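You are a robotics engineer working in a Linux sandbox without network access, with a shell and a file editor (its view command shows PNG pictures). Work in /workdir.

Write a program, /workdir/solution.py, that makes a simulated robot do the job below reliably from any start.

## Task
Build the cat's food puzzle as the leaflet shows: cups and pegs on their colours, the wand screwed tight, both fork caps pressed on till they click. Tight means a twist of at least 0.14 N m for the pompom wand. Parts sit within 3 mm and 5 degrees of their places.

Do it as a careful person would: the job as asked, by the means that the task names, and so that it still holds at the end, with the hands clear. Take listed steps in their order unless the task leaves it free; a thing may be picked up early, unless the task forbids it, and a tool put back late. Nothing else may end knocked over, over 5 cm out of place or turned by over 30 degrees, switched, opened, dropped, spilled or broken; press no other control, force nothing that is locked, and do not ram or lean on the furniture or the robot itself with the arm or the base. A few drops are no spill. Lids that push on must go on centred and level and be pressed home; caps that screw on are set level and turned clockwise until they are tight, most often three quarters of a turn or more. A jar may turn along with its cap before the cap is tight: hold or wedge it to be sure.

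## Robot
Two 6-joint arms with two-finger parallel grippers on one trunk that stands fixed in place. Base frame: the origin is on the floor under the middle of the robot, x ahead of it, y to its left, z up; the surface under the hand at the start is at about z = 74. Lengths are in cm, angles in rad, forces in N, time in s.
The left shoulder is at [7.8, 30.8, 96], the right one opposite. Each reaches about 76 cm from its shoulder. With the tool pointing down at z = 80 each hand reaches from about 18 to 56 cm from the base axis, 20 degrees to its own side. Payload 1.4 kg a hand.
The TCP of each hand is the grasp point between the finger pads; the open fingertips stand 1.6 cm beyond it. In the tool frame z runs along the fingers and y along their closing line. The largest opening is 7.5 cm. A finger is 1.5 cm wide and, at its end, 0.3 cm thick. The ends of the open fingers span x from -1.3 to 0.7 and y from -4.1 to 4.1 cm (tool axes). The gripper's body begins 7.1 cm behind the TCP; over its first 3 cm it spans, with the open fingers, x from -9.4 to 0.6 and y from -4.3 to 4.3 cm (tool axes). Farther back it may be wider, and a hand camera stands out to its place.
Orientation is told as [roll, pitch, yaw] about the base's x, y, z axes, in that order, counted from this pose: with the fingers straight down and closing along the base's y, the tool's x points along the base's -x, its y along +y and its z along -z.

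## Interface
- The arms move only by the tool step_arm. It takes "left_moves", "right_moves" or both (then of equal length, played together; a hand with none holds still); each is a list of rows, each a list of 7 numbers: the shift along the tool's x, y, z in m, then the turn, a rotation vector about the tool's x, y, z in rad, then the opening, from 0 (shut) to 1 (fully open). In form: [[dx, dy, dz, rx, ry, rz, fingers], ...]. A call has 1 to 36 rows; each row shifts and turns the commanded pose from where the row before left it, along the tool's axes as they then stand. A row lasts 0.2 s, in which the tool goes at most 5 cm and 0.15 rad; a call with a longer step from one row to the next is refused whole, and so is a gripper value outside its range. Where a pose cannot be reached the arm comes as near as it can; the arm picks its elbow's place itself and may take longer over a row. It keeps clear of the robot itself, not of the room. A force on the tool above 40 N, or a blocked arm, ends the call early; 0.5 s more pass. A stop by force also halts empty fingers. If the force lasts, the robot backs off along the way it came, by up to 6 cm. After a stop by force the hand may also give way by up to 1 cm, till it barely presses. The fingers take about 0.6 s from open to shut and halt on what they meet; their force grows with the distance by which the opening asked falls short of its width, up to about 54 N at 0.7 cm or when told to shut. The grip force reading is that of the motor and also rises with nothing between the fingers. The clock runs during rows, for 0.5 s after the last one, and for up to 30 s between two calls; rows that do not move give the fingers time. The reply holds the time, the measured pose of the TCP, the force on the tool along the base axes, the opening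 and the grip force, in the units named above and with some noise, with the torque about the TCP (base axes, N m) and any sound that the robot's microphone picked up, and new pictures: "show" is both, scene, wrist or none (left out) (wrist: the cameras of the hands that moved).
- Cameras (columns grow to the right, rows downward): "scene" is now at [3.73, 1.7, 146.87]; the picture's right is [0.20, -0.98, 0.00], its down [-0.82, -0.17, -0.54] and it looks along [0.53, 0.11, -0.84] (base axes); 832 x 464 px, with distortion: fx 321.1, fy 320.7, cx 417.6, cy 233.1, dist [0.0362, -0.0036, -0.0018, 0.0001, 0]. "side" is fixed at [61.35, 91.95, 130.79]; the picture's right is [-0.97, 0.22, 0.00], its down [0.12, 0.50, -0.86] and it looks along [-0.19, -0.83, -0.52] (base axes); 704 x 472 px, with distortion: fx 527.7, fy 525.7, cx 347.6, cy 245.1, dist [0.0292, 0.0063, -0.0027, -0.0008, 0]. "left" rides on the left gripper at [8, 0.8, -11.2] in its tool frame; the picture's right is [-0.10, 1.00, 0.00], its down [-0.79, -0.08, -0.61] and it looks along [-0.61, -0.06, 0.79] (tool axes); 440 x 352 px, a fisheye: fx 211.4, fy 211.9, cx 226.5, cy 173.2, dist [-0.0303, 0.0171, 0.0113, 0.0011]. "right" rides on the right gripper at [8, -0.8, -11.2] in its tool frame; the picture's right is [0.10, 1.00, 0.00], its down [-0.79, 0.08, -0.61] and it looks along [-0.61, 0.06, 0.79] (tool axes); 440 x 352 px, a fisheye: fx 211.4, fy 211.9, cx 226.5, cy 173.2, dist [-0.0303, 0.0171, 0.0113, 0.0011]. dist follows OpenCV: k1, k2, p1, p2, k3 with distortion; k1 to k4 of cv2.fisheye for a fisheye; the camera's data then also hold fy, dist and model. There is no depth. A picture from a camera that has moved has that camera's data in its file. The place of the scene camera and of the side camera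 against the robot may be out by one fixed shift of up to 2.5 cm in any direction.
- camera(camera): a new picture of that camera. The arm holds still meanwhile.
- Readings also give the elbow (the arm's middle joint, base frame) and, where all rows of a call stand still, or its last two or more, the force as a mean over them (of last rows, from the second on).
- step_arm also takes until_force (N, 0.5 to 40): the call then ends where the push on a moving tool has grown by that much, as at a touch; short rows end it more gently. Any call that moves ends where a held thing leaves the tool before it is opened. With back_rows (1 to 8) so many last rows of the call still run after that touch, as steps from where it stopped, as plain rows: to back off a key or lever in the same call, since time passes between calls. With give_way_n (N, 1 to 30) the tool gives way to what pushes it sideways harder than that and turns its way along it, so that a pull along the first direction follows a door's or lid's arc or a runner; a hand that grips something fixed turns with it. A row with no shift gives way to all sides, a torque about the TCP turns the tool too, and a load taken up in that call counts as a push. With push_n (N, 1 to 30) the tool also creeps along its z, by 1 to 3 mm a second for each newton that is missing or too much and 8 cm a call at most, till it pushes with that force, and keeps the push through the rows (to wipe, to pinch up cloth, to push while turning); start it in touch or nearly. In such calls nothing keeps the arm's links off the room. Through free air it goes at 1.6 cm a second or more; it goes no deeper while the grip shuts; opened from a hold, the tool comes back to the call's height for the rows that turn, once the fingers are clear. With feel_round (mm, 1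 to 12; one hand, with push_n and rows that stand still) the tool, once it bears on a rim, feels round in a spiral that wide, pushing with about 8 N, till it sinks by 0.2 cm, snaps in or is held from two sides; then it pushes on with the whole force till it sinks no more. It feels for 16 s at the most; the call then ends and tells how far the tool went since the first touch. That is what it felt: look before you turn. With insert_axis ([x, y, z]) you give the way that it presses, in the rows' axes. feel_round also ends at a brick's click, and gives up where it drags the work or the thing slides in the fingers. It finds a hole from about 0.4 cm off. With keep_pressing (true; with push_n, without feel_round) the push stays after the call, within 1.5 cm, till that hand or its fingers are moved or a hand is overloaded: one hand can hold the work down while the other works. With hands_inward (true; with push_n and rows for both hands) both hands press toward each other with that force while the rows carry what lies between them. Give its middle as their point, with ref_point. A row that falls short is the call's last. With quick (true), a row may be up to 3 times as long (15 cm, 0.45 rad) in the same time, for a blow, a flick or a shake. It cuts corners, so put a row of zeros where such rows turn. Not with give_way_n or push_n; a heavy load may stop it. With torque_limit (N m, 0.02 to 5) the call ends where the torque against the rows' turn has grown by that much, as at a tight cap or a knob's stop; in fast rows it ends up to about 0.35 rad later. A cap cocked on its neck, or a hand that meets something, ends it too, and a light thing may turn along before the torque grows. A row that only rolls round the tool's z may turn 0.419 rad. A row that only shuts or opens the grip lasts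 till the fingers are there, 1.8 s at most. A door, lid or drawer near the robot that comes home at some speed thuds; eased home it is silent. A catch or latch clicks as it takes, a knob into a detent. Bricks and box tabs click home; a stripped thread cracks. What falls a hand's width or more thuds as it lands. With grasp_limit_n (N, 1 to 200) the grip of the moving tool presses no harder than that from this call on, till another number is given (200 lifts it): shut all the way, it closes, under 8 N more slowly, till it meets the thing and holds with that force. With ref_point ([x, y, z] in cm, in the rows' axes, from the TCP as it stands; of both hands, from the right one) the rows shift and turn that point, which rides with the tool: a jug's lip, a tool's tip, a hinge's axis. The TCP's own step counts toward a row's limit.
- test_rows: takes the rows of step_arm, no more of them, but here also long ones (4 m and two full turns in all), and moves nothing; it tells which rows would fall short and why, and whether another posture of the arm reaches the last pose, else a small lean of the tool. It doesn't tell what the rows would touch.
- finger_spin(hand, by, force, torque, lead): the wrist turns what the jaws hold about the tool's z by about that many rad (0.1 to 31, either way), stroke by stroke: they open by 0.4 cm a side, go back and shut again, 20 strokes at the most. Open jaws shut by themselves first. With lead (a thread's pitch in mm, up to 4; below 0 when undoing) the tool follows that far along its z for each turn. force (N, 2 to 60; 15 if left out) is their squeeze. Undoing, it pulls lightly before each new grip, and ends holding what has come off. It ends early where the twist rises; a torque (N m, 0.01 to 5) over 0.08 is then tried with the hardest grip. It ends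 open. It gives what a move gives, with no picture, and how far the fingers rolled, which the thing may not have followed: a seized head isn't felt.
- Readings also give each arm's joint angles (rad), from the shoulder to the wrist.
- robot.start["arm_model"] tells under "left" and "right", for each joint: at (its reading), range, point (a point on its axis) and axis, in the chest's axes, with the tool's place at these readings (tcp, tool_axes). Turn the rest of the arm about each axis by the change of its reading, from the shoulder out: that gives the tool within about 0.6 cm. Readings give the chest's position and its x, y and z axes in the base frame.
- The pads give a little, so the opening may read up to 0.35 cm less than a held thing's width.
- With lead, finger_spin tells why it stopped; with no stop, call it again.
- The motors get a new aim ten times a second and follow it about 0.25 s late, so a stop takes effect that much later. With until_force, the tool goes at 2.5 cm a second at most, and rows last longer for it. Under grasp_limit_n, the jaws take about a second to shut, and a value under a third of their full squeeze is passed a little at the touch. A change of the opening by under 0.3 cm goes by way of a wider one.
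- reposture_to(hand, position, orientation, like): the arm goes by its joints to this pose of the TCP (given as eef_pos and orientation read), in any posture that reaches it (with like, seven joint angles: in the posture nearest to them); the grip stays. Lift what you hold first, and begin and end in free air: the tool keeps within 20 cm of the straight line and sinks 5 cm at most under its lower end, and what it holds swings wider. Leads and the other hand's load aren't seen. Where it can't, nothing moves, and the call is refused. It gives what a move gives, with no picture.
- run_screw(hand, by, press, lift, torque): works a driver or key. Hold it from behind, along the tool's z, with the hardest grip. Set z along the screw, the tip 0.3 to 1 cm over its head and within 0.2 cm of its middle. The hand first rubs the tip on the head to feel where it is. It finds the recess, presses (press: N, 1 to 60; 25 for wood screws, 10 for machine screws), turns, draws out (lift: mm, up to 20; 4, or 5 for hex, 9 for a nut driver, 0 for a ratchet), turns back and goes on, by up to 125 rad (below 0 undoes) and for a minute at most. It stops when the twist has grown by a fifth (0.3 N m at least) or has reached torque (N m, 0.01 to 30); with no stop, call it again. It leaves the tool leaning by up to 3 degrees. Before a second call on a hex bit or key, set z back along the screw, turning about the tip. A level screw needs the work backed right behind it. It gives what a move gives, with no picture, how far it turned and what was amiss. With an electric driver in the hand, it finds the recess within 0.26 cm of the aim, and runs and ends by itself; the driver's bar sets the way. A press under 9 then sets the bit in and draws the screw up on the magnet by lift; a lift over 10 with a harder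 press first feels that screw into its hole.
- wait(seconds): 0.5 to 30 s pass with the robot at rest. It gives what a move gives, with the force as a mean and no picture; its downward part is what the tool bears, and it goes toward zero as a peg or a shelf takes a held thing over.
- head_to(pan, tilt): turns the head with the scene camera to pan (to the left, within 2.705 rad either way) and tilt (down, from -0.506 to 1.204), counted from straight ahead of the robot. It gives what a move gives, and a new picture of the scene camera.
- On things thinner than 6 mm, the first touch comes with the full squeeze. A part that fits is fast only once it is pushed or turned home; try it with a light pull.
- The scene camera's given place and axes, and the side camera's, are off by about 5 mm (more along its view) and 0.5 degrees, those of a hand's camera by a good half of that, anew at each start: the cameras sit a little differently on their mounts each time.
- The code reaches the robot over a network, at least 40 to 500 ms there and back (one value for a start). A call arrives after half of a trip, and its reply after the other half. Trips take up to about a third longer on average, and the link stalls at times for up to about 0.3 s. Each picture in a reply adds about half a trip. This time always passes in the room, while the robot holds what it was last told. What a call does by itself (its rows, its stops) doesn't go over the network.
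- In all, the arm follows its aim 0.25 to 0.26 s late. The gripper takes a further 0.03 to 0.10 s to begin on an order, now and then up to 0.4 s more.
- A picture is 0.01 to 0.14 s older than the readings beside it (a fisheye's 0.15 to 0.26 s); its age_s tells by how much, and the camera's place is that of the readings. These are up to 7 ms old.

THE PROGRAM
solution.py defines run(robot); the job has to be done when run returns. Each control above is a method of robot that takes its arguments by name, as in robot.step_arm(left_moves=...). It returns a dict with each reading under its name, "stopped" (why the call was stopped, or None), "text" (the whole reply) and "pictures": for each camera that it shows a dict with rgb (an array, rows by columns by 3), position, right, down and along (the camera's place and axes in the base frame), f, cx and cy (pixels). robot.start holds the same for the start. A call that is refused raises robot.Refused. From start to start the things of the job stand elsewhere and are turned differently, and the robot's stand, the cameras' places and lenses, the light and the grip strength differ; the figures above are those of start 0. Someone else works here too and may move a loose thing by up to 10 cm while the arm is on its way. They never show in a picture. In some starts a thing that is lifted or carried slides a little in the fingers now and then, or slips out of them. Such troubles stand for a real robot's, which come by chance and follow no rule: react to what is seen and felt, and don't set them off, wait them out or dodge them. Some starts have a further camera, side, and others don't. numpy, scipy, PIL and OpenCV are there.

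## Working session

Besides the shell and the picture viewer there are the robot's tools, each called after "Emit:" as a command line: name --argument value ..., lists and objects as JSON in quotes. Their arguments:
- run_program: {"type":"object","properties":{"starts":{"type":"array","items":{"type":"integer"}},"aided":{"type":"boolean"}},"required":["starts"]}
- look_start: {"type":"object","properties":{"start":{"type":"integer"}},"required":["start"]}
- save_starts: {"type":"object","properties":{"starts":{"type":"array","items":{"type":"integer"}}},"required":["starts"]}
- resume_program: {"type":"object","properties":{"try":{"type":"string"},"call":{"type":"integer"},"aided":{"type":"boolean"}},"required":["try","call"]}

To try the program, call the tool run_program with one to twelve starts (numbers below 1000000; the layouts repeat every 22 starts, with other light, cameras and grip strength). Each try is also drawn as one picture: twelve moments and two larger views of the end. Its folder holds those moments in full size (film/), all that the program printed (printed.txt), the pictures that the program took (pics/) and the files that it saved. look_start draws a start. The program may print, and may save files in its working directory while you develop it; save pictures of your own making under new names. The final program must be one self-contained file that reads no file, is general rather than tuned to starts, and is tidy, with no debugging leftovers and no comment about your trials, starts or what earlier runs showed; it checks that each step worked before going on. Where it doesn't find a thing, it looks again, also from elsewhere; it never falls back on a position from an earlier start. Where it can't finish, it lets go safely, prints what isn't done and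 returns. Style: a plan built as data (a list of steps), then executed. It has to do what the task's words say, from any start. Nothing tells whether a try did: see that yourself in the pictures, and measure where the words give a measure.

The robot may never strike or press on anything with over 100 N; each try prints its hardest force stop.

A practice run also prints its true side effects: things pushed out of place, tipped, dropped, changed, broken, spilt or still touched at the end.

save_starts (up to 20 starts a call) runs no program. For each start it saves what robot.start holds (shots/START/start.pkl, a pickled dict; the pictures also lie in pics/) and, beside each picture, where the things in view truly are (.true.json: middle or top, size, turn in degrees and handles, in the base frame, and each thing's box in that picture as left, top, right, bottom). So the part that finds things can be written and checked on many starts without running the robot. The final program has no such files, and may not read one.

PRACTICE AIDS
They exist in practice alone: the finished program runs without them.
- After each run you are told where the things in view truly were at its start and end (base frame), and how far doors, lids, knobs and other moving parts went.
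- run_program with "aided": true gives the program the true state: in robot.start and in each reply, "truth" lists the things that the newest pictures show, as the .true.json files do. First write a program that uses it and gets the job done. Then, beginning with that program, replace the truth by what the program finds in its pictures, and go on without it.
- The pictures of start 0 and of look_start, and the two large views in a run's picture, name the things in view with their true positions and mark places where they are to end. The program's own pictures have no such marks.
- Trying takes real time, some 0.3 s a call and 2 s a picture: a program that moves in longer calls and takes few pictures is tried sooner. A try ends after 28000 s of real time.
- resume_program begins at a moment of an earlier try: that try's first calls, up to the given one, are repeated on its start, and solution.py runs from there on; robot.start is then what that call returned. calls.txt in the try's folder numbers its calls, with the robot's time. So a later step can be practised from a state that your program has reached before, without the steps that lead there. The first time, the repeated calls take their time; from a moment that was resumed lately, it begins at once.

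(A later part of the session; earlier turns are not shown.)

```bash
cd /workdir && cat src/f_plan.py src/g_arm.py src/h_cell.py
```

```text
# ----------------------------------------------------------------------------- grasps and routes

PLINTH = Thing("plinth", Shape([box((-20, 16.5), 44, (TABLE, 85.6), spacing=9)]), "robot", np.eye(4), True)
TIP = 1.6


@functools.cache
def hand_balls(side, width):
    """The hand as balls (x, y, z, radius) in the tool's frame."""
    balls = []
    for z in np.arange(TIP, -5.3, -0.5):
        thick, back = np.interp(-z, (-1.6, 0.5, 2.5, 5.3), (0.3, 0.6, 1.3, 2.9)), z - 2.1
        balls += [(x, s * (width / 2 + y), z, 0) for x in np.linspace(back, 0.6, round(1.7 - back)) for y in (0, thick) for s in (-1, 1)]
    half = max(4.2, width / 2 + 2.7)
    balls += [(x, y, z, 0.7) for x in np.linspace(-9.1, 0.3, 8) for y in np.linspace(-half, half, 8) for z in (-5.8, -7.4, -9.0)
              if z > -6 or abs(y) == half or abs(x + 4.4) > 4.5]
    balls += [(-4.4, 0, z, 3.5) for z in (-11, -13.5, -16, -19)] + [(x, 0, -19.5, 4.0) for x in (-7.5, -10)]
    balls += [(x, 0.1 * x * SIDE[side], -12.5, 1.1) for x in (0, 1.7, 3.4, 5.1, 6.5)] + [(8.8, 0.8 * SIDE[side], -12.4, 2.0)]
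    return np.array(balls, float)


def placed(balls, T):
    return np.c_[apply(T, balls[:, :3]), balls[:, 3]]


def arm_balls(side, T):
    _, elbow, wrist = forward(side, joints(side, T)[0])
    return np.array([(*(wrist + (elbow - wrist) * t), 4.5) for t in (0, 0.15, 0.3, 0.5)])


def clearance(balls, things, most=2.5):
    """The least gap between the balls and the things or the table."""
    gap = min(most, (balls[:, 2] - balls[:, 3]).min() - TABLE)
    low, high = (balls[:, :3] - balls[:, 3:]).min(0), (balls[:, :3] + balls[:, 3:]).max(0)
    for thing in things:
        middle, within = thing.middle, thing.shape.radius + most
        if norm(middle - np.clip(middle, low, high)) < within:
            near = balls[np.linalg.norm(balls[:, :3] - middle, axis=1) - balls[:, 3] < within]
            if len(near):
                gap = min(gap, (thing.shape.distance(apply(inv(thing.T), near[:, :3])) - near[:, 3]).min())
    return gap


@dataclass
class Grasp:
    """The tool's pose in a part's frame, the width that it holds, how much wider it opens, and what speaks against it."""
    G: np.ndarray
    width: float
    play: float
    cost: float = 0.0


def grasps_for(kind):
    def leaning(yaw, point, width, play, cost=0.0, tilts=(-30, -15, 0, 10, 20, 30, 37, 44, 50, 55, 60)):
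        return [Grasp(pose(tool_axes(yaw * DEG, t * DEG), point), width, play, cost) for t in tilts]

    def shallow(tilt, z):
        """For a lying peg: the fingertips end just short of the table."""
        out = TIP * abs(math.sin(tilt * DEG)) + 0.6 * abs(math.cos(tilt * DEG)) - 0.6
        return leaning(0, (-math.copysign(out, tilt), 0, z), 1.6, 1.2, 0.5, (tilt,))

    if kind == "wand":
        return leaning(0, (0, 0, 10.2), 2.8, 1.8, tilts=(0, 10, 20, 30, 37, 44, 50, 55, 60))
    if kind == "fork":
        return leaning(90, (0, 0, 5.2), 1.0, 1.6) + leaning(0, (0, 0, 5.6), 3.6, 1.4, 0.1)
    if kind == "fence":
        return [g for y in (0, -2.2, 2.2) for g in leaning(90, (0, y, 3.3), 0.6, 1.4, 0.3 * abs(y))]
    if kind == "cup":
        return leaning(0, (0, 0, 3.2), 4.1, 1.2)
    if kind == "lid":
        return leaning(0, (0, 0, 2.95), 1.5, 1.6)
    if kind == "cap":
        return leaning(0, (0, 0, 1.9), 4.2, 1.4) + [g for y in (0, -1.0) for g in leaning(90, (0, y, 1.9), 1.6, 1.0, 0.3 * abs(y))]
    if kind == "drum":
        return leaning(0, (0, 0, 0.2), 4.9, 1.6)
    z = 3.4 if kind == "short peg" else 5.2
    return leaning(0, (0, 0, z), 1.6, 1.4) + [g for t in (45, 52, 60, 70, 80, 90, 105, 120) for s in (-1, 1) for g in shallow(s * t, z)]


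GRASPS = {kind: grasps_for(kind) for kind in RESTS}


@dataclass
class Seat:
    """A place for a part: its pose on the carrier (none: in the room), and how far it sinks on its way in."""
    local: np.ndarray
    carrier: Thing = None
    depth: float = 0.0
    cost: float = 0.0

    @property
    def T(self):
        return self.local if self.carrier is None else self.carrier.T @ self.local


def symmetries(kind, T):
    """The turns that leave a part at this pose as good as it is."""
    if kind in ROUND:
        return np.array([at(0, 0, 0, k * 10 * DEG) for k in range(36)])
    spins = range(-60, 61, 10) if kind == "drum" and T[2, 3] > TABLE + 5 else (0,)
    return np.array([pose(rz(yaw) @ rx(spin * DEG)) for yaw in (0, math.pi) for spin in spins])


def rise(part, T, tool):
    """How far the hand must rise from a grasp for the fingertips to be above the part."""
    return max(2.0, apply(T, part.shape.corners)[:, 2].max() - tool[2, 3] + 1.7) + 1.0


class Choice:
    """The ways in which one hand can hold a part at one place with given grasps. Obstacles are looked at only on demand."""

    def __init__(self, world, side, part, T, grasps):
        self.side, self.part, self.T, self.grasps = side, part, T, grasps
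        self.things = world.things(without=[part]) + [PLINTH]
        self.variants = T @ symmetries(part.kind, T)
        self.tools = self.variants[None] @ np.array([g.G for g in grasps])[:, None]
        above = self.tools.copy()
        above[..., 2, 3] += 4.5
        offsets = world.errors(side)[:6]
        spare = np.minimum(room(side, self.tools, offsets), room(side, above, offsets) + 0.2)
        lean = np.arccos(np.clip(-self.tools[..., 2, 2], -1, 1))
        askew = joints(side, self.tools)[0][..., 4:] - (math.pi / 2, 0)
        self.costs = 4 * np.exp(-np.maximum(spare, 0) / 1.2) + 0.6 * lean**2 + 0.1 * np.sum(askew**2, -1) + abs(self.tools[..., 2, 1])
        level = abs(self.tools[..., 2, 1]) < (0.9 if part.kind == "drum" else 0.12)
        self.costs[(spare < 0.25) | ~level] = np.inf
        self.checked = np.zeros(self.costs.shape, bool)

    def bounds(self):
        return self.costs.min(1)

    def settle(self, g):
        """Looks at the obstacles until the best variant for grasp g is known, and returns its index."""
        while True:
            s = self.costs[g].argmin()
            if self.checked[g, s] or np.isinf(self.costs[g, s]):
                return s
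            grasp, tool = self.grasps[g], self.tools[g, s]
            hand = np.vstack([placed(hand_balls(self.side, round(grasp.width + grasp.play, 1)), tool), arm_balls(self.side, tool)])
            gap = clearance(np.vstack([hand + (0, 0, h, 0) for h in (0, 1.5, 3.5, 6)]), self.things, 1.2)
            self.costs[g, s] += 3 * math.exp(-gap / 0.3) if gap > 0.08 else np.inf
            self.checked[g, s] = True


def resting_places(world, part):
    """Where a part can be put down on its way: free holes and slots, and free parts of the table."""
    others = world.things(without=[part])
    seats = []
    if "peg" in part.kind:
        seats += [Seat(T, world.holder, 1.1, 1.0) for T in HOLDER_PLACES["tall peg"]]
        seats += [Seat(at(*p, BOARD_TOP - 1.1), world.board, 1.1, 1.0) for holes in PEG_HOLES.values() for p in holes]
    seats = [s for s in seats if all(norm(t.T[:3, 3] - s.T[:3, 3]) > 1.5 for t in others) and norm(part.T[:3, 3] - s.T[:3, 3]) > 1.5]
    spots = np.array([(x, y, TABLE + 1) for x in range(27, 62, 3) for y in range(-42, 46, 3)], float)
    gaps = np.min([t.shape.distance(apply(inv(t.T), spots)) for t in others], 0) - min(part.shape.radius, 4.5)
    rests = RESTS[part.kind] if "peg" in part.kind and not upright(part.T) else RESTS[part.kind][:1]
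    taken = []
    for i in np.argsort(abs(spots[:, 1]) - 3 * np.minimum(gaps, 4)):
        if gaps[i] > 1.5 and all(norm(spots[i] - p) > 7 for p in taken) and len(taken) < 16:
            taken.append(spots[i])
            for rest in rests:
                topples = upright(rest) and part.kind in ("wand", "fork", "fence", "short peg", "tall peg")
                yaws = (0,) if part.kind in ROUND and upright(rest) else range(0, 180 if upright(rest) else 360, 30)
                seats += [Seat(at(*spots[i, :2], 0, yaw * DEG) @ rest, cost=1.0 + 3 * topples + 3 / gaps[i]) for yaw in yaws]
    return seats


@dataclass
class Leg:
    """One carry: the hand, its grasp, the turn of the part's frame that the grasp refers to, and where the part goes."""
    side: str
    grasp: Grasp
    turn: np.ndarray
    seat: Seat


def route(world, part, goal, shunned=()):
    """The cheapest way to bring a part to its seat in up to three carries: its cost and its legs."""
    grasps = GRASPS[part.kind]
    seats = [Seat(part.T), goal]
    choices = [[Choice(world, side, part, seat.T, grasps) for side in SIDE] for seat in seats]
    penalty = np.array([[g.cost + 2 * sum(side == s and g is tried for s, tried in shunned) for g in grasps] for side in SIDE]).ravel()
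    best = (np.inf, [])
    for carries in (1, 2, 3):
        if best[0] < 3.0 * carries - 1:
            break
        if carries == 2:
            seats += resting_places(world, part)
            choices += [[Choice(world, side, part, seat.T, grasps) for side in SIDE] for seat in seats[2:]]
        table = np.array([np.concatenate([c.bounds() for c in pair]) for pair in choices])
        stay = np.array([np.inf, np.inf] + [seat.cost for seat in seats[2:]])
        while True:
            first, last = (table + table[0] + penalty).min(1) + stay, (table + table[1] + penalty).min(1) + stay
            if carries == 1:
                stops = []
            elif carries == 2:
                stops = [np.argmin(first + last - np.where(np.isinf(stay), 0, stay))]
            else:
                a, b = np.argsort(first)[:40], np.argsort(last)[:40]
                i, j = np.unravel_index((first[a, None] + last[b] + (table[a, None] + table[b] + penalty).min(2)).argmin(), (len(a), len(b)))
                stops = [a[i], b[j]]
            path, total, legs, before = [0, *stops, 1], stay[stops].sum(), [], table.copy()
            for start, end in zip(path, path[1:]):
                costs = before[start] + before[end] + penalty
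                total += costs.min()
                hand, g = divmod(costs.argmin(), len(grasps))
                for node in (end, start):
                    variant = choices[node][hand].variants[choices[node][hand].settle(g)]
                    table[node, costs.argmin()] = choices[node][hand].costs[g].min()
                legs.append(Leg(list(SIDE)[hand], grasps[g], inv(seats[start].T) @ variant, seats[end]))
            if total >= best[0]:
                break
            if np.array_equal(table, before):
                best = (total, legs)
                break
    return best


# ----------------------------------------------------------------------------- arms

OPEN = 7.5
JOINT_PLAY = np.array([0.12, 0.05, 0.05, 0.06, 0.08, 0.08]) * DEG


class Trouble(Exception):
    """A step did not go as it should."""


def line_of(A, B, shift, turn):
    """Poses from A, which is left out, to B, in steps no longer than these."""
    twist = between(A, B)
    n = max(1, math.ceil(norm(twist[3:]) / shift), math.ceil(norm(twist[:3]) / turn))
    return [nudged(A, twist * (i + 1) / n) for i in range(n)]


class Arm:
    """One arm with its gripper and camera. Its methods take and give true poses; aim and told are in the robot's own terms."""

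    def __init__(self, robot, world, side):
        self.robot, self.world, self.side = robot, world, side
        self.note(robot.start)
        self.aim, self.opening = self.told, self.width
        self.held, self.grip = None, None
        self.camera = pose(rot(rotvec((inv(self.told) @ View(robot.start["pictures"][side]).given)[:3, :3])), (8, 0.8 * SIDE[side], -11.1))
        self.park = pose(tool_axes(45 * DEG * SIDE[side]), (22, 50 * SIDE[side], 99))

    def note(self, reply):
        self.reply = reply
        self.told = pose(Rotation.from_euler("xyz", reply[self.side + "_orientation"]).as_matrix() @ DOWN, reply[self.side + "_eef_pos"])
        self.q = np.delete(reply[self.side + "_joint angles"], 2)
        self.width = reply[self.side + "_grip_width"]

    def mount(self, x=None):
        return nudged(self.camera, self.world.errors(self.side, x)[10:])

    def tool(self, x=None):
        """Where the tool is, by the readings."""
        return forward(self.side, sagged(self.q, self.world.errors(self.side, x)))[0] @ inv(forward(self.side, self.q)[0]) @ self.told

    def target(self):
        """Where the tool is told to be."""
        return forward(self.side, sagged(joints(self.side, self.aim)[0], self.world.errors(self.side)))[0]

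    def order(self, T):
        q = true = joints(self.side, T)[0]
        for _ in range(3):
            q = q + true - sagged(q, self.world.errors(self.side))
        return forward(self.side, np.clip(q, JOINT_RANGE[:, 0] + (0, 0, FOREARM_BEND, 0, 0, 0), JOINT_RANGE[:, 1]))[0]

    def room(self, T):
        return room(self.side, T, self.world.errors(self.side)[:6])

    def move(self, *poses, opening=None, still=0, pace=3.5, look=False, **options):
        """Goes through the poses in straight lines, pace cm a row, then stands still. Returns why it was stopped, if it was."""
        self.opening = self.opening if opening is None else opening
        fingers, start, aims = float(np.clip(self.opening / OPEN, 0, 1)), self.target(), [self.aim]
        for end in poses:
            for T in line_of(start, end, pace, pace / 30):
                aims += line_of(aims[-1], self.order(T), 4.8, 0.14)
            start = end
        aims += [aims[-1]] * (still + 3 * look)
        steps = [inv(a) @ b for a, b in zip(aims, aims[1:])]
        rows = [[*(step[:3, 3] / 100).tolist(), *rotvec(step[:3, :3]).tolist(), fingers] for step in steps]
        for i in range(0, len(rows), 36):
            last = i + 36 >= len(rows)
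            self.note(self.robot.step_arm(**{self.side + "_moves": rows[i:i + 36]}, show="wrist" if look and last else "none", **options))
            self.aim = self.told if self.reply["stopped"] else aims[-1] if last else aims[i + 36]
            if self.reply["stopped"]:
                break
        return self.reply["stopped"]

    def surroundings(self, tool):
        """What the hand's camera may see, the hand and its load included."""
        if self.held is not None:
            self.held.put(tool @ self.grip)
        return self.world.things() + gripper(tool, self.width)

    def look(self, search=False):
        """The hand camera's picture at this place, with its pose fitted to the board and the holder, and the tool's pose by it."""
        if self.side not in (self.reply.get("pictures") or {}):
            self.move(look=True)
        view = View(self.reply["pictures"][self.side])
        J = slopes(lambda q: forward(self.side, q)[0] @ self.camera, self.q) * JOINT_PLAY
        wobble = J @ J.T + np.diag([5e-4] * 3 + [0.03] * 3) ** 2
        view.counts = self.world.absorb(view, lambda x: self.tool(x) @ self.mount(x), wobble, self.world.bases, self.surroundings(self.tool()), search)
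        view.tool = view.T @ inv(self.mount())
        view.things = self.surroundings(view.tool)
        return view

    def look_at_fingers(self):
        """Learns from the open fingers how the camera sits on the hand."""
        view, tool = View(self.reply["pictures"][self.side]), self.tool()
        hand = gripper(tool, self.width, vague=False)
        self.world.absorb(view, lambda x: tool @ self.mount(x), np.diag([2e-4] * 3 + [0.01] * 3) ** 2, hand[:2], self.world.things() + hand, True)

    def balls(self, T):
        balls = [placed(hand_balls(self.side, round(max(self.opening, self.width), 1)), T), arm_balls(self.side, T)]
        if self.held is not None:
            corners = self.held.shape.corners[::1 + len(self.held.shape.corners) // 50]
            balls.append(np.c_[apply(T @ self.grip, corners), np.full(len(corners), 0.3)])
        return np.vstack(balls)

    def way_up(self, T, level):
        """Poses from T up to a level: straight up while the arm can, then from the shoulder."""
        way = [T]
        while T[2, 3] < level - 0.1 and len(way) < 30:
            above = raised(T, min(2.0, level - T[2, 3]))
            T = above if self.room(above) > min(0.4, self.room(T)) else forward(self.side, joints(self.side, T)[0] - (0, 0.035, 0, 0, 0, 0))[0]
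            way.append(T)
        return way

    def travel(self, T, **options):
        """Goes to a pose by a way that is clear of all things."""
        start, things, ways = self.target(), self.world.things(without=[self.held]) + [PLINTH], []
        for level in min(start[2, 3], T[2, 3]) + np.arange(0, 25, 3):
            up, down = self.way_up(start, level), self.way_up(T, level)
            a, b = joints(self.side, up[-1])[0], joints(self.side, down[-1])[0]
            across = [forward(self.side, q)[0] for q in np.linspace(a, b, 2 + int(abs(b - a).max() / 0.035))]
            ways.append((min(clearance(self.balls(P), things) for P in across), up[1:] + across[1:] + down[-2::-1]))
            if ways[-1][0] > 1.8:
                break
        gap, way = max(ways, key=lambda entry: entry[0])
        if gap < 0.5:
            raise Trouble("no clear way for the arm")
        if self.move(*way, **options):
            raise Trouble("the arm was stopped on its way")


# ----------------------------------------------------------------------------- looking round

KIT = ([("wand", "fork")] + [("fork", "fork")] * 2 + [("fence", "teal")] * 3 + [("tall peg", "orange")] * 3 + [("drum", "purple")]
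       + [("cup", colour) for colour in CUP_WELLS] + [("lid", "white")] * 3 + [("cap", "black")] * 2 + [("short peg", "green")] * 2)


class Cell:
    """The robot with its two arms and what it knows of the table."""

    def __init__(self, robot):
        self.robot, self.world = robot, World()
        self.arms = {side: Arm(robot, self.world, side) for side in SIDE}

    def park(self, but=None):
        for side, arm in self.arms.items():
            if side != but and norm(between(arm.target(), arm.park)[3:]) > 6:
                arm.travel(arm.park)

    def head_view(self, pan=0.15, tilt=0.95):
        return View(self.robot.head_to(pan=pan, tilt=tilt)["pictures"]["scene"])

    def anchor(self, view):
        world = self.world
        return world.absorb(view, lambda x: nudged(view.given, world.errors("head", x)), np.diag([1e-3] * 3 + [0.05] * 3) ** 2,
                            world.bases, world.things(), True)

    def begin(self):
        world = self.world
        for arm in self.arms.values():
            if arm.move(*arm.way_up(arm.target(), 98)[1:], opening=OPEN, still=1):
                raise Trouble("the arm was stopped on its way")
        self.park()
        view = self.head_view()
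        for base in (world.board, world.holder):
            world.loosen(base, 0, 0, find_base(view, base)[1])
            self.anchor(view)
        world.leaflet.T = find_leaflet(view, world.leaflet, world.things())[1]
        for kind, colour in KIT:
            part = Thing(kind, SHAPES[kind], colour)
            if kind in HOLDER_PLACES:
                part.put(world.holder.T @ HOLDER_PLACES[kind][sum(p.kind == kind for p in world.parts)], world.holder)
            world.parts.append(part)
        for arm in self.arms.values():
            self.calibrate(arm)
        self.anchor(view)
        world.leaflet.T = find_leaflet(view, world.leaflet, world.things())[1]
        for part in world.parts:
            if part.T is None:
                part.put(find_on_table(view, part, world.things())[1])

    def calibrate(self, arm):
        """Looks at the board from several postures, high above everything."""
        s, base, middle = SIDE[arm.side], arm_base(arm.side), self.world.board.middle
        ahead = math.atan2(*(middle - base)[1::-1])
        own = np.array([36, 38 * s, 0])
        for tilt, yaw, back in ((20, ahead - 0.7 * s, 14), (0, ahead, 14), (40, ahead, 9), (20, ahead + 0.7 * s, 14),
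                                (15, math.atan2(*(middle - own)[1::-1]), norm((middle - own)[:2]))):
            T = pose(tool_axes(yaw, tilt * DEG), (middle[0] - back * math.cos(yaw), middle[1] - back * math.sin(yaw), 94))
            for _ in range(30):
                if arm.room(T) < 2:
                    T = shifted(T, unit(((30, 30 * s, 0) - T[:3, 3]) * (1, 1, 0)))
            arm.travel(T, look=True)
            arm.look_at_fingers()
            arm.look(search=True)
        arm.travel(arm.park)
```

```bash
cd /workdir && cat mk.sh dev/hook.py dev/x_lib.py dev/x1.py dev/base2.py dev/t3.py dev/mont.py; ls runs runs/008_start9 | head -80
```

```text
#!/bin/sh
# usage: mk.sh [-s state.pkl] dev files...
cd /workdir; S=""; if [ "$1" = "-s" ]; then S=$2; shift 2; fi
cat src/[a-h]_*.py dev/hook.py "$@" > solution.py
if [ -n "$S" ]; then python3 -c "import base64,sys,pickle;print('BLOB=%r'%base64.b64encode(open('$S','rb').read()));print('call',pickle.load(open('$S','rb'))['n'],file=sys.stderr)" >> solution.py; fi
python3 -c "import ast;ast.parse(open('solution.py').read())"
import pickle,time,base64,zlib,traceback,os
np.set_printoptions(precision=2,suppress=True,linewidth=200)
def say(*a):
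    with open('say.txt','a') as f: print(*a,file=f)
def tw(t): return '[%s]deg [%s]mm'%(' '.join('%.1f'%x for x in t[:3]/DEG),' '.join('%.1f'%x for x in t[3:]*10))
class Spy:
    def __init__(s,robot): s.r=robot; s.start=robot.start; s.Refused=robot.Refused; s.n=0
    def __getattr__(s,name):
        def call(**kw):
            r=getattr(s.r,name)(**kw); s.n+=1; return r
        return call
def overlay(view,things,centre,name,r=70,scale=3):
    im=cv2.resize(view.rgb,None,fx=scale,fy=scale,interpolation=cv2.INTER_CUBIC)
    for t in things:
        l=match(view,outline(view,t,getattr(view,'things',things)),2)
        if not len(l.points): continue
        for p,o in zip(view.project(apply(t.T,l.points)),l.agreeing(view)): cv2.circle(im,(int(round(((p[0]+.5)*scale-.5)*8)),int(round(((p[1]+.5)*scale-.5)*8))),8,(0,255,0) if o else (255,0,255),-1,cv2.LINE_AA,3)
    im=cv2.copyMakeBorder(im,900,900,900,900,0); x,y=(np.clip(view.project(centre),0,view.size)*scale+900).astype(int); im=im[y-r*scale:y+r*scale,x-r*scale:x+r*scale]
    if view.fisheye: im=im[::-1,::-1]
    im=np.ascontiguousarray(im); cv2.putText(im,name,(3,14),0,0.5,(255,255,0)); cv2.imwrite('o_%s.jpg'%name,im[...,::-1])
def status(arm,tag=''):
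    r=arm.reply; s=arm.side
    say('  #%d'%arm.robot.n,tag,'t%.0f'%r['time_s'],'told-aim',tw(between(arm.aim,arm.told)),'F',r[s+'_force'],'Tq',r[s+'_wrist_torque'],'w',arm.width,r[s+'_finger_force'],'STOP '+str(r['stopped']) if r['stopped'] else '',*[l for l in r['text'].split('\n') if not l.startswith(('left','right','time_s','chest','head','stopped'))])
def dump(cell,name):
    w=cell.world; ix={id(w.board):'board',id(w.holder):'holder'}
    pickle.dump(dict(x=w.x,cov=w.cov,leaf=w.leaflet.T,parts=[(p.kind,p.colour,p.T,ix.get(id(p.carrier)),p.local) for p in w.parts],n=cell.robot.n,
      arms={s:(a.aim,a.opening,None if a.held is None else w.parts.index(a.held),a.grip,a.camera) for s,a in cell.arms.items()}),open(name+'.pkl','wb'))
def restore(robot,blob):
    d=pickle.loads(base64.b64decode(blob)); cell=Cell.__new__(Cell); cell.robot=robot; robot.n=d['n']; w=cell.world=World(); w.x,w.cov,w.leaflet.T=d['x'],d['cov'],d['leaf']; w.board.T=w.holder.T=np.eye(4)
    w.parts=[Thing(k,SHAPES[k],c,T,False,getattr(w,b) if b else None,L) for k,c,T,b,L in d['parts']]; w.arrange(); cell.arms={}
    for s,(aim,o,h,g,cam) in d['arms'].items():
        a=cell.arms[s]=Arm.__new__(Arm); a.robot,a.world,a.side=robot,w,s; a.note(robot.start); a.aim,a.opening,a.held,a.grip,a.camera=aim,o,None if h is None else w.parts[h],g,cam; a.park=pose(tool_axes(45*DEG*SIDE[s]),(22,50*SIDE[s],99))
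    return cell
def hold_freedom(tool,shift,turn):
    R=tool[:3,:3]; return block_diag(R*[0.006,turn,0.006],R*[shift,0.04,shift])
def refit_held(arm,view,shift=0.12,turn=0.03):
    p=arm.held; T0=p.T; pivot=np.eye(6); d=p.T[:3,3]-view.tool[:3,3]; pivot[3:,:3]=np.cross(np.eye(3),d).T
    r=fit([view],p,view.things,pivot@hold_freedom(view.tool,shift,turn),(4,2.5,2)); arm.grip=inv(view.tool)@p.T
    say('   held',np.round(r,2),tw(between(T0,p.T)),'score %.2f'%shown_well(view,p,view.things),view.counts)
def xpick(cell,part,leg,tag,force=25):
    arm=cell.arms[leg.side]; g=leg.grasp; cell.park(but=leg.side); G=leg.turn@g.G
    tool=part.T@G; say('PICK',part.kind,leg.side,'tilt',round(math.degrees(math.acos(-tool[2,2]))),tool[:3,3],'room %.1f'%arm.room(tool))
    arm.travel(raised(tool,rise(part,part.T,tool)),opening=g.width+g.play,look=True)
    for k in range(3):
        v=arm.look(); T0=part.T; r=fit([v],part,v.things,level_freedom(0.4 if part.carrier is None else 0.05,0.001 if part.kind in ROUND else 0.08 if part.carrier is None else .005)); part.put(part.T,part.carrier)
        tool=part.T@G; err=between(v.tool,tool); status(arm,'pre'); say('   part',np.round(r,2),tw(between(T0,part.T)),'err',tw(err),v.counts)
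        if k==0: overlay(v,[part]+cell.world.bases,part.middle,tag+'a')
        if k==2 or k==1 and norm(err[3:])<0.12: break
        arm.move(nudged(arm.target(),err) if k else nudged(arm.target(),err),pace=1.5,look=True)
    arm.move(opening=0,still=1,grasp_limit_n=force,look=True); status(arm,'shut')
    E=between(np.eye(4),inv(v.tool)@part.T@G)*[0,1,0,1,0,1]; arm.held,arm.grip=part,nudged(np.eye(4),E)@inv(G)
    v=arm.look(); refit_held(arm,v)
    arm.move(raised(arm.target(),3.5),pace=0.7,look=True); status(arm,'up'); v=arm.look(); refit_held(arm,v); overlay(v,[part]+cell.world.bases,part.middle,tag+'b')
    return arm
def xhover(cell,arm,seat,g,tag,gap=0.3):
    part=arm.held; ch=Choice(cell.world,arm.side,part,seat.T,[Grasp(inv(arm.grip),g.width,g.play)]); s=ch.settle(0); S=inv(seat.T)@ch.variants[s]
    tool=ch.tools[0,s]; say('PLACE cost %.1f'%ch.costs[0,s],tool[:3,3],'room %.1f'%arm.room(tool))
    arm.travel(raised(tool,seat.depth+2),look=True)
    for k in range(5):
        v=arm.look(); status(arm,'hover'); refit_held(arm,v,0.05,0.01)
        want=raised(seat.T@S,seat.depth+gap); err=between(part.T,want); say('   err',tw(err))
        if k and norm(err[3:5])<0.05 or k==4: break
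        arm.move(want@inv(part.T)@arm.target(),pace=1.0,look=True)
    overlay(v,[part]+cell.world.bases,part.T[:3,3],tag+'c')
    return S,v
def xwhere(arm,seat,S,tag=None):
    v=arm.look(); refit_held(arm,v,0.05,0.01); say('   off seat',tw(between(seat.T@S,arm.held.T)),'| by reading',tw(between(seat.T@S,arm.tool()@arm.grip)))
    if tag: overlay(v,[arm.held]+arm.world.bases,arm.held.T[:3,3],tag)
def xrelease(cell,arm,seat,S,g,tag):
    part=arm.held; arm.move(opening=g.width+g.play,still=3); status(arm,'open'); arm.held=None; part.put(seat.T@S,seat.carrier)
    arm.move(raised(arm.target(),rise(part,part.T,arm.target())),pace=1.0,look=True); v=arm.look(); T0=part.T
    r=fit([v],part,v.things,np.diag([.02,.02,.01,.05,.05,.4])); say('   final',np.round(r,2),tw(between(T0,part.T))); part.put(part.T,seat.carrier); overlay(v,[part]+cell.world.bases,part.middle,tag+'e')
def run(robot):
    cell=Cell(Spy(robot)); W=cell.world
    try:
        t0=time.time(); cell.begin(); dump(cell,'begin'); say('begun',cell.robot.n,time.time()-t0, os.path.exists('/workdir/NOTES.md'), os.getcwd())
        B=BOARD_TOP; done=[]
        for i,(k,c,L,d) in enumerate([('tall peg','orange',at(*PEG_HOLES['orange'][0],B-1.1),1.1),('fork','fork',at(*FORK_SLOTS[0],B-1.2),1.2),('fence','teal',at(*FENCE_SLOTS[0],B-1.2),1.2),('cup','blue',at(*CUP_WELLS['blue'],B-1.2),1.2),('lid','white',at(*CUP_WELLS['blue'],B-1.2+2.25),0.75)]):
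            seat=Seat(L,W.board,d); part=[p for p in W.parts if p.kind==k and p.colour==c][0]; tag='%d'%i
            cost,legs=route(W,part,seat); leg=legs[0]
            if len(legs)>1: say('skip',k); continue
            arm=xpick(cell,part,leg,tag); S,v=xhover(cell,arm,seat,leg.grasp,tag); dump(cell,'hover%d'%i)
            for j in range(5):
                arm.move(raised(arm.target(),-0.5),pace=0.25,still=2); status(arm,'down'); say('     z %.2f'%((arm.tool()@arm.grip)[2,3]-seat.T[2,3]))
            xwhere(arm,seat,S,tag+'d')
            arm.move(arm.tool(),pace=0.3,still=2); status(arm,'ease')
            xrelease(cell,arm,seat,S,leg.grasp,tag)
    except Exception: say(traceback.format_exc())
import os,sys; os.environ["OMP_NUM_THREADS"]=os.environ["OPENBLAS_NUM_THREADS"]="1"; sys.path.insert(0,"/workdir")
import pickle,time,glob,json
for _f in ('a_geometry','b_shapes','c_vision','d_world','e_find','f_plan'): exec(open(f'/workdir/src/{_f}.py').read())
exec(open('/workdir/dev/dims.py').read())
np.set_printoptions(precision=3,suppress=True,linewidth=160)
from scipy.optimize import least_squares
def save(im,f): cv2.imwrite(f,im[...,::-1])
def draw(v,lines,scale=3,crop=None):
    im=cv2.resize(v.rgb,None,fx=scale,fy=scale,interpolation=cv2.INTER_CUBIC)
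    for l in lines:
        if not len(l.points): continue
        P=v.project(apply(l.thing.T,l.points)); ok=l.agreeing(v)
        for p,o in zip(P,ok): cv2.circle(im,(int(round(((p[0]+.5)*scale-.5)*8)),int(round(((p[1]+.5)*scale-.5)*8))),8,(0,255,0) if o else (255,0,255),-1,cv2.LINE_AA,3)
    if crop is not None:
        c,r=crop; im=cv2.copyMakeBorder(im,2000,2000,2000,2000,0); x,y=(np.clip(np.array(c),-100,900)*scale+2000).astype(int); r=int(r*scale); im=im[y-r:y+r,x-r:x+r]
    return im[::-1,::-1].copy() if v.fisheye else im
def tile(ims,cols):
    h=max(i.shape[0] for i in ims); w=max(i.shape[1] for i in ims)
    ims=[cv2.copyMakeBorder(i,0,h-i.shape[0],0,w-i.shape[1],0) for i in ims]
    while len(ims)%cols: ims.append(ims[0]*0)
    return np.vstack([np.hstack(ims[i:i+cols]) for i in range(0,len(ims),cols)])
def read_pose(r,hand): return pose(Rotation.from_euler('xyz',r[hand+'_orientation']).as_matrix()@DOWN, r[hand+'_eef_pos'])
exec(open('/workdir/dev/base2.py').read())
def load(s):
    W=World()
    for k,c,T in pickle.load(open(f'dev/lay{s}.pkl','rb')):
        if k in('board','holder'): W.loosen(getattr(W,k),0,0,T)
        elif k=='leaflet': W.leaflet.T=T
        else: W.parts.append(Thing(k,SHAPES[k],c,T))
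    return W
B=BOARD_TOP
PLAN=[('wand','fork',at(*STUD,B))]+[('fork','fork',at(*p,B-1.2)) for p in FORK_SLOTS]+[('drum','purple',at(-8.1,5,B-1.2+5.95))]+[('cap','black',at(*p,B-1.2+6.6)) for p in FORK_SLOTS]
PLAN+=[(k,c,at(*p,B-1.1)) for k,c in(('short peg','green'),('tall peg','orange')) for p in PEG_HOLES[c]]+[('fence','teal',at(*p,B-1.2)) for p in FENCE_SLOTS]
PLAN+=[('cup',c,at(*p,B-1.2)) for c,p in CUP_WELLS.items()]+[('lid','white',at(*p,B-1.2+2.25)) for p in CUP_WELLS.values()]
if __name__=='__main__':
  for s in map(int,sys.argv[1:]):
    W=load(s); done=[]; out=[]; t0=time.time()
    for k,c,L in PLAN:
        seat=Seat(L,W.board,1.2); cands=[p for p in W.parts if p.kind==k and p.colour==c and p not in done]
        if not cands: continue
        p=min(cands,key=lambda p:norm(p.T[:3,3]-seat.T[:3,3])); cost,legs=route(W,p,seat)
        tl=lambda l:'%s%d'%(l.side[0],round(math.degrees(math.atan2(-l.grasp.G[2,0],-l.grasp.G[2,2]))))
        out.append('%s:%s'%(k[:2],'NONE' if not legs else '+'.join(tl(l)+('' if l.seat is seat else 'T' if l.seat.carrier is None else 'H') for l in legs)+('(%.0f)'%cost if cost>4.5 else '')))
        p.T=seat.T; done.append(p)
    print(s,' '.join(out),'%.0fs'%(time.time()-t0),flush=True)
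import sys
from PIL import Image, ImageDraw
def mont(files,out,cols=3,scale=1.5,rot=True):
    ims=[Image.open(f).convert('RGB') for f in files]
    w,h=int(ims[0].width*scale),int(ims[0].height*scale)
    W=Image.new('RGB',(w*cols,h*((len(ims)+cols-1)//cols)))
    for j,(i,f) in enumerate(zip(ims,files)):
        if rot and i.width==440: i=i.rotate(180)
        i=i.resize((w,h),Image.BICUBIC); ImageDraw.Draw(i).text((4,4),f.split('/')[-1],fill=(255,255,0))
        W.paste(i,((j%cols)*w,(j//cols)*h))
    W.save(out)
if __name__=='__main__':
    mont(sys.argv[4:],sys.argv[1],int(sys.argv[2]),float(sys.argv[3]))
runs:
003_start0
004_start10
004_start22
004_start44
005_start22
006_start14
007_start0
007_start1
007_start10
007_start2
007_start3
007_start4
007_start5
007_start6
007_start7
007_start8
007_start9
008_start9

runs/008_start9:
begin.pkl
calls.txt
film
film.png
hover0.pkl
hover1.pkl
hover2.pkl
hover3.pkl
hover4.pkl
o_0a.jpg
o_0b.jpg
o_0c.jpg
o_0d.jpg
o_0e.jpg
o_1a.jpg
o_1b.jpg
o_1c.jpg
o_1d.jpg
o_1e.jpg
o_2a.jpg
o_2b.jpg
o_2c.jpg
o_2d.jpg
o_2e.jpg
o_3a.jpg
o_3b.jpg
o_3c.jpg
o_3d.jpg
o_3e.jpg
o_4a.jpg
o_4b.jpg
o_4c.jpg
o_4d.jpg
o_4e.jpg
pics
printed.txt
say.txt
solution.py
```

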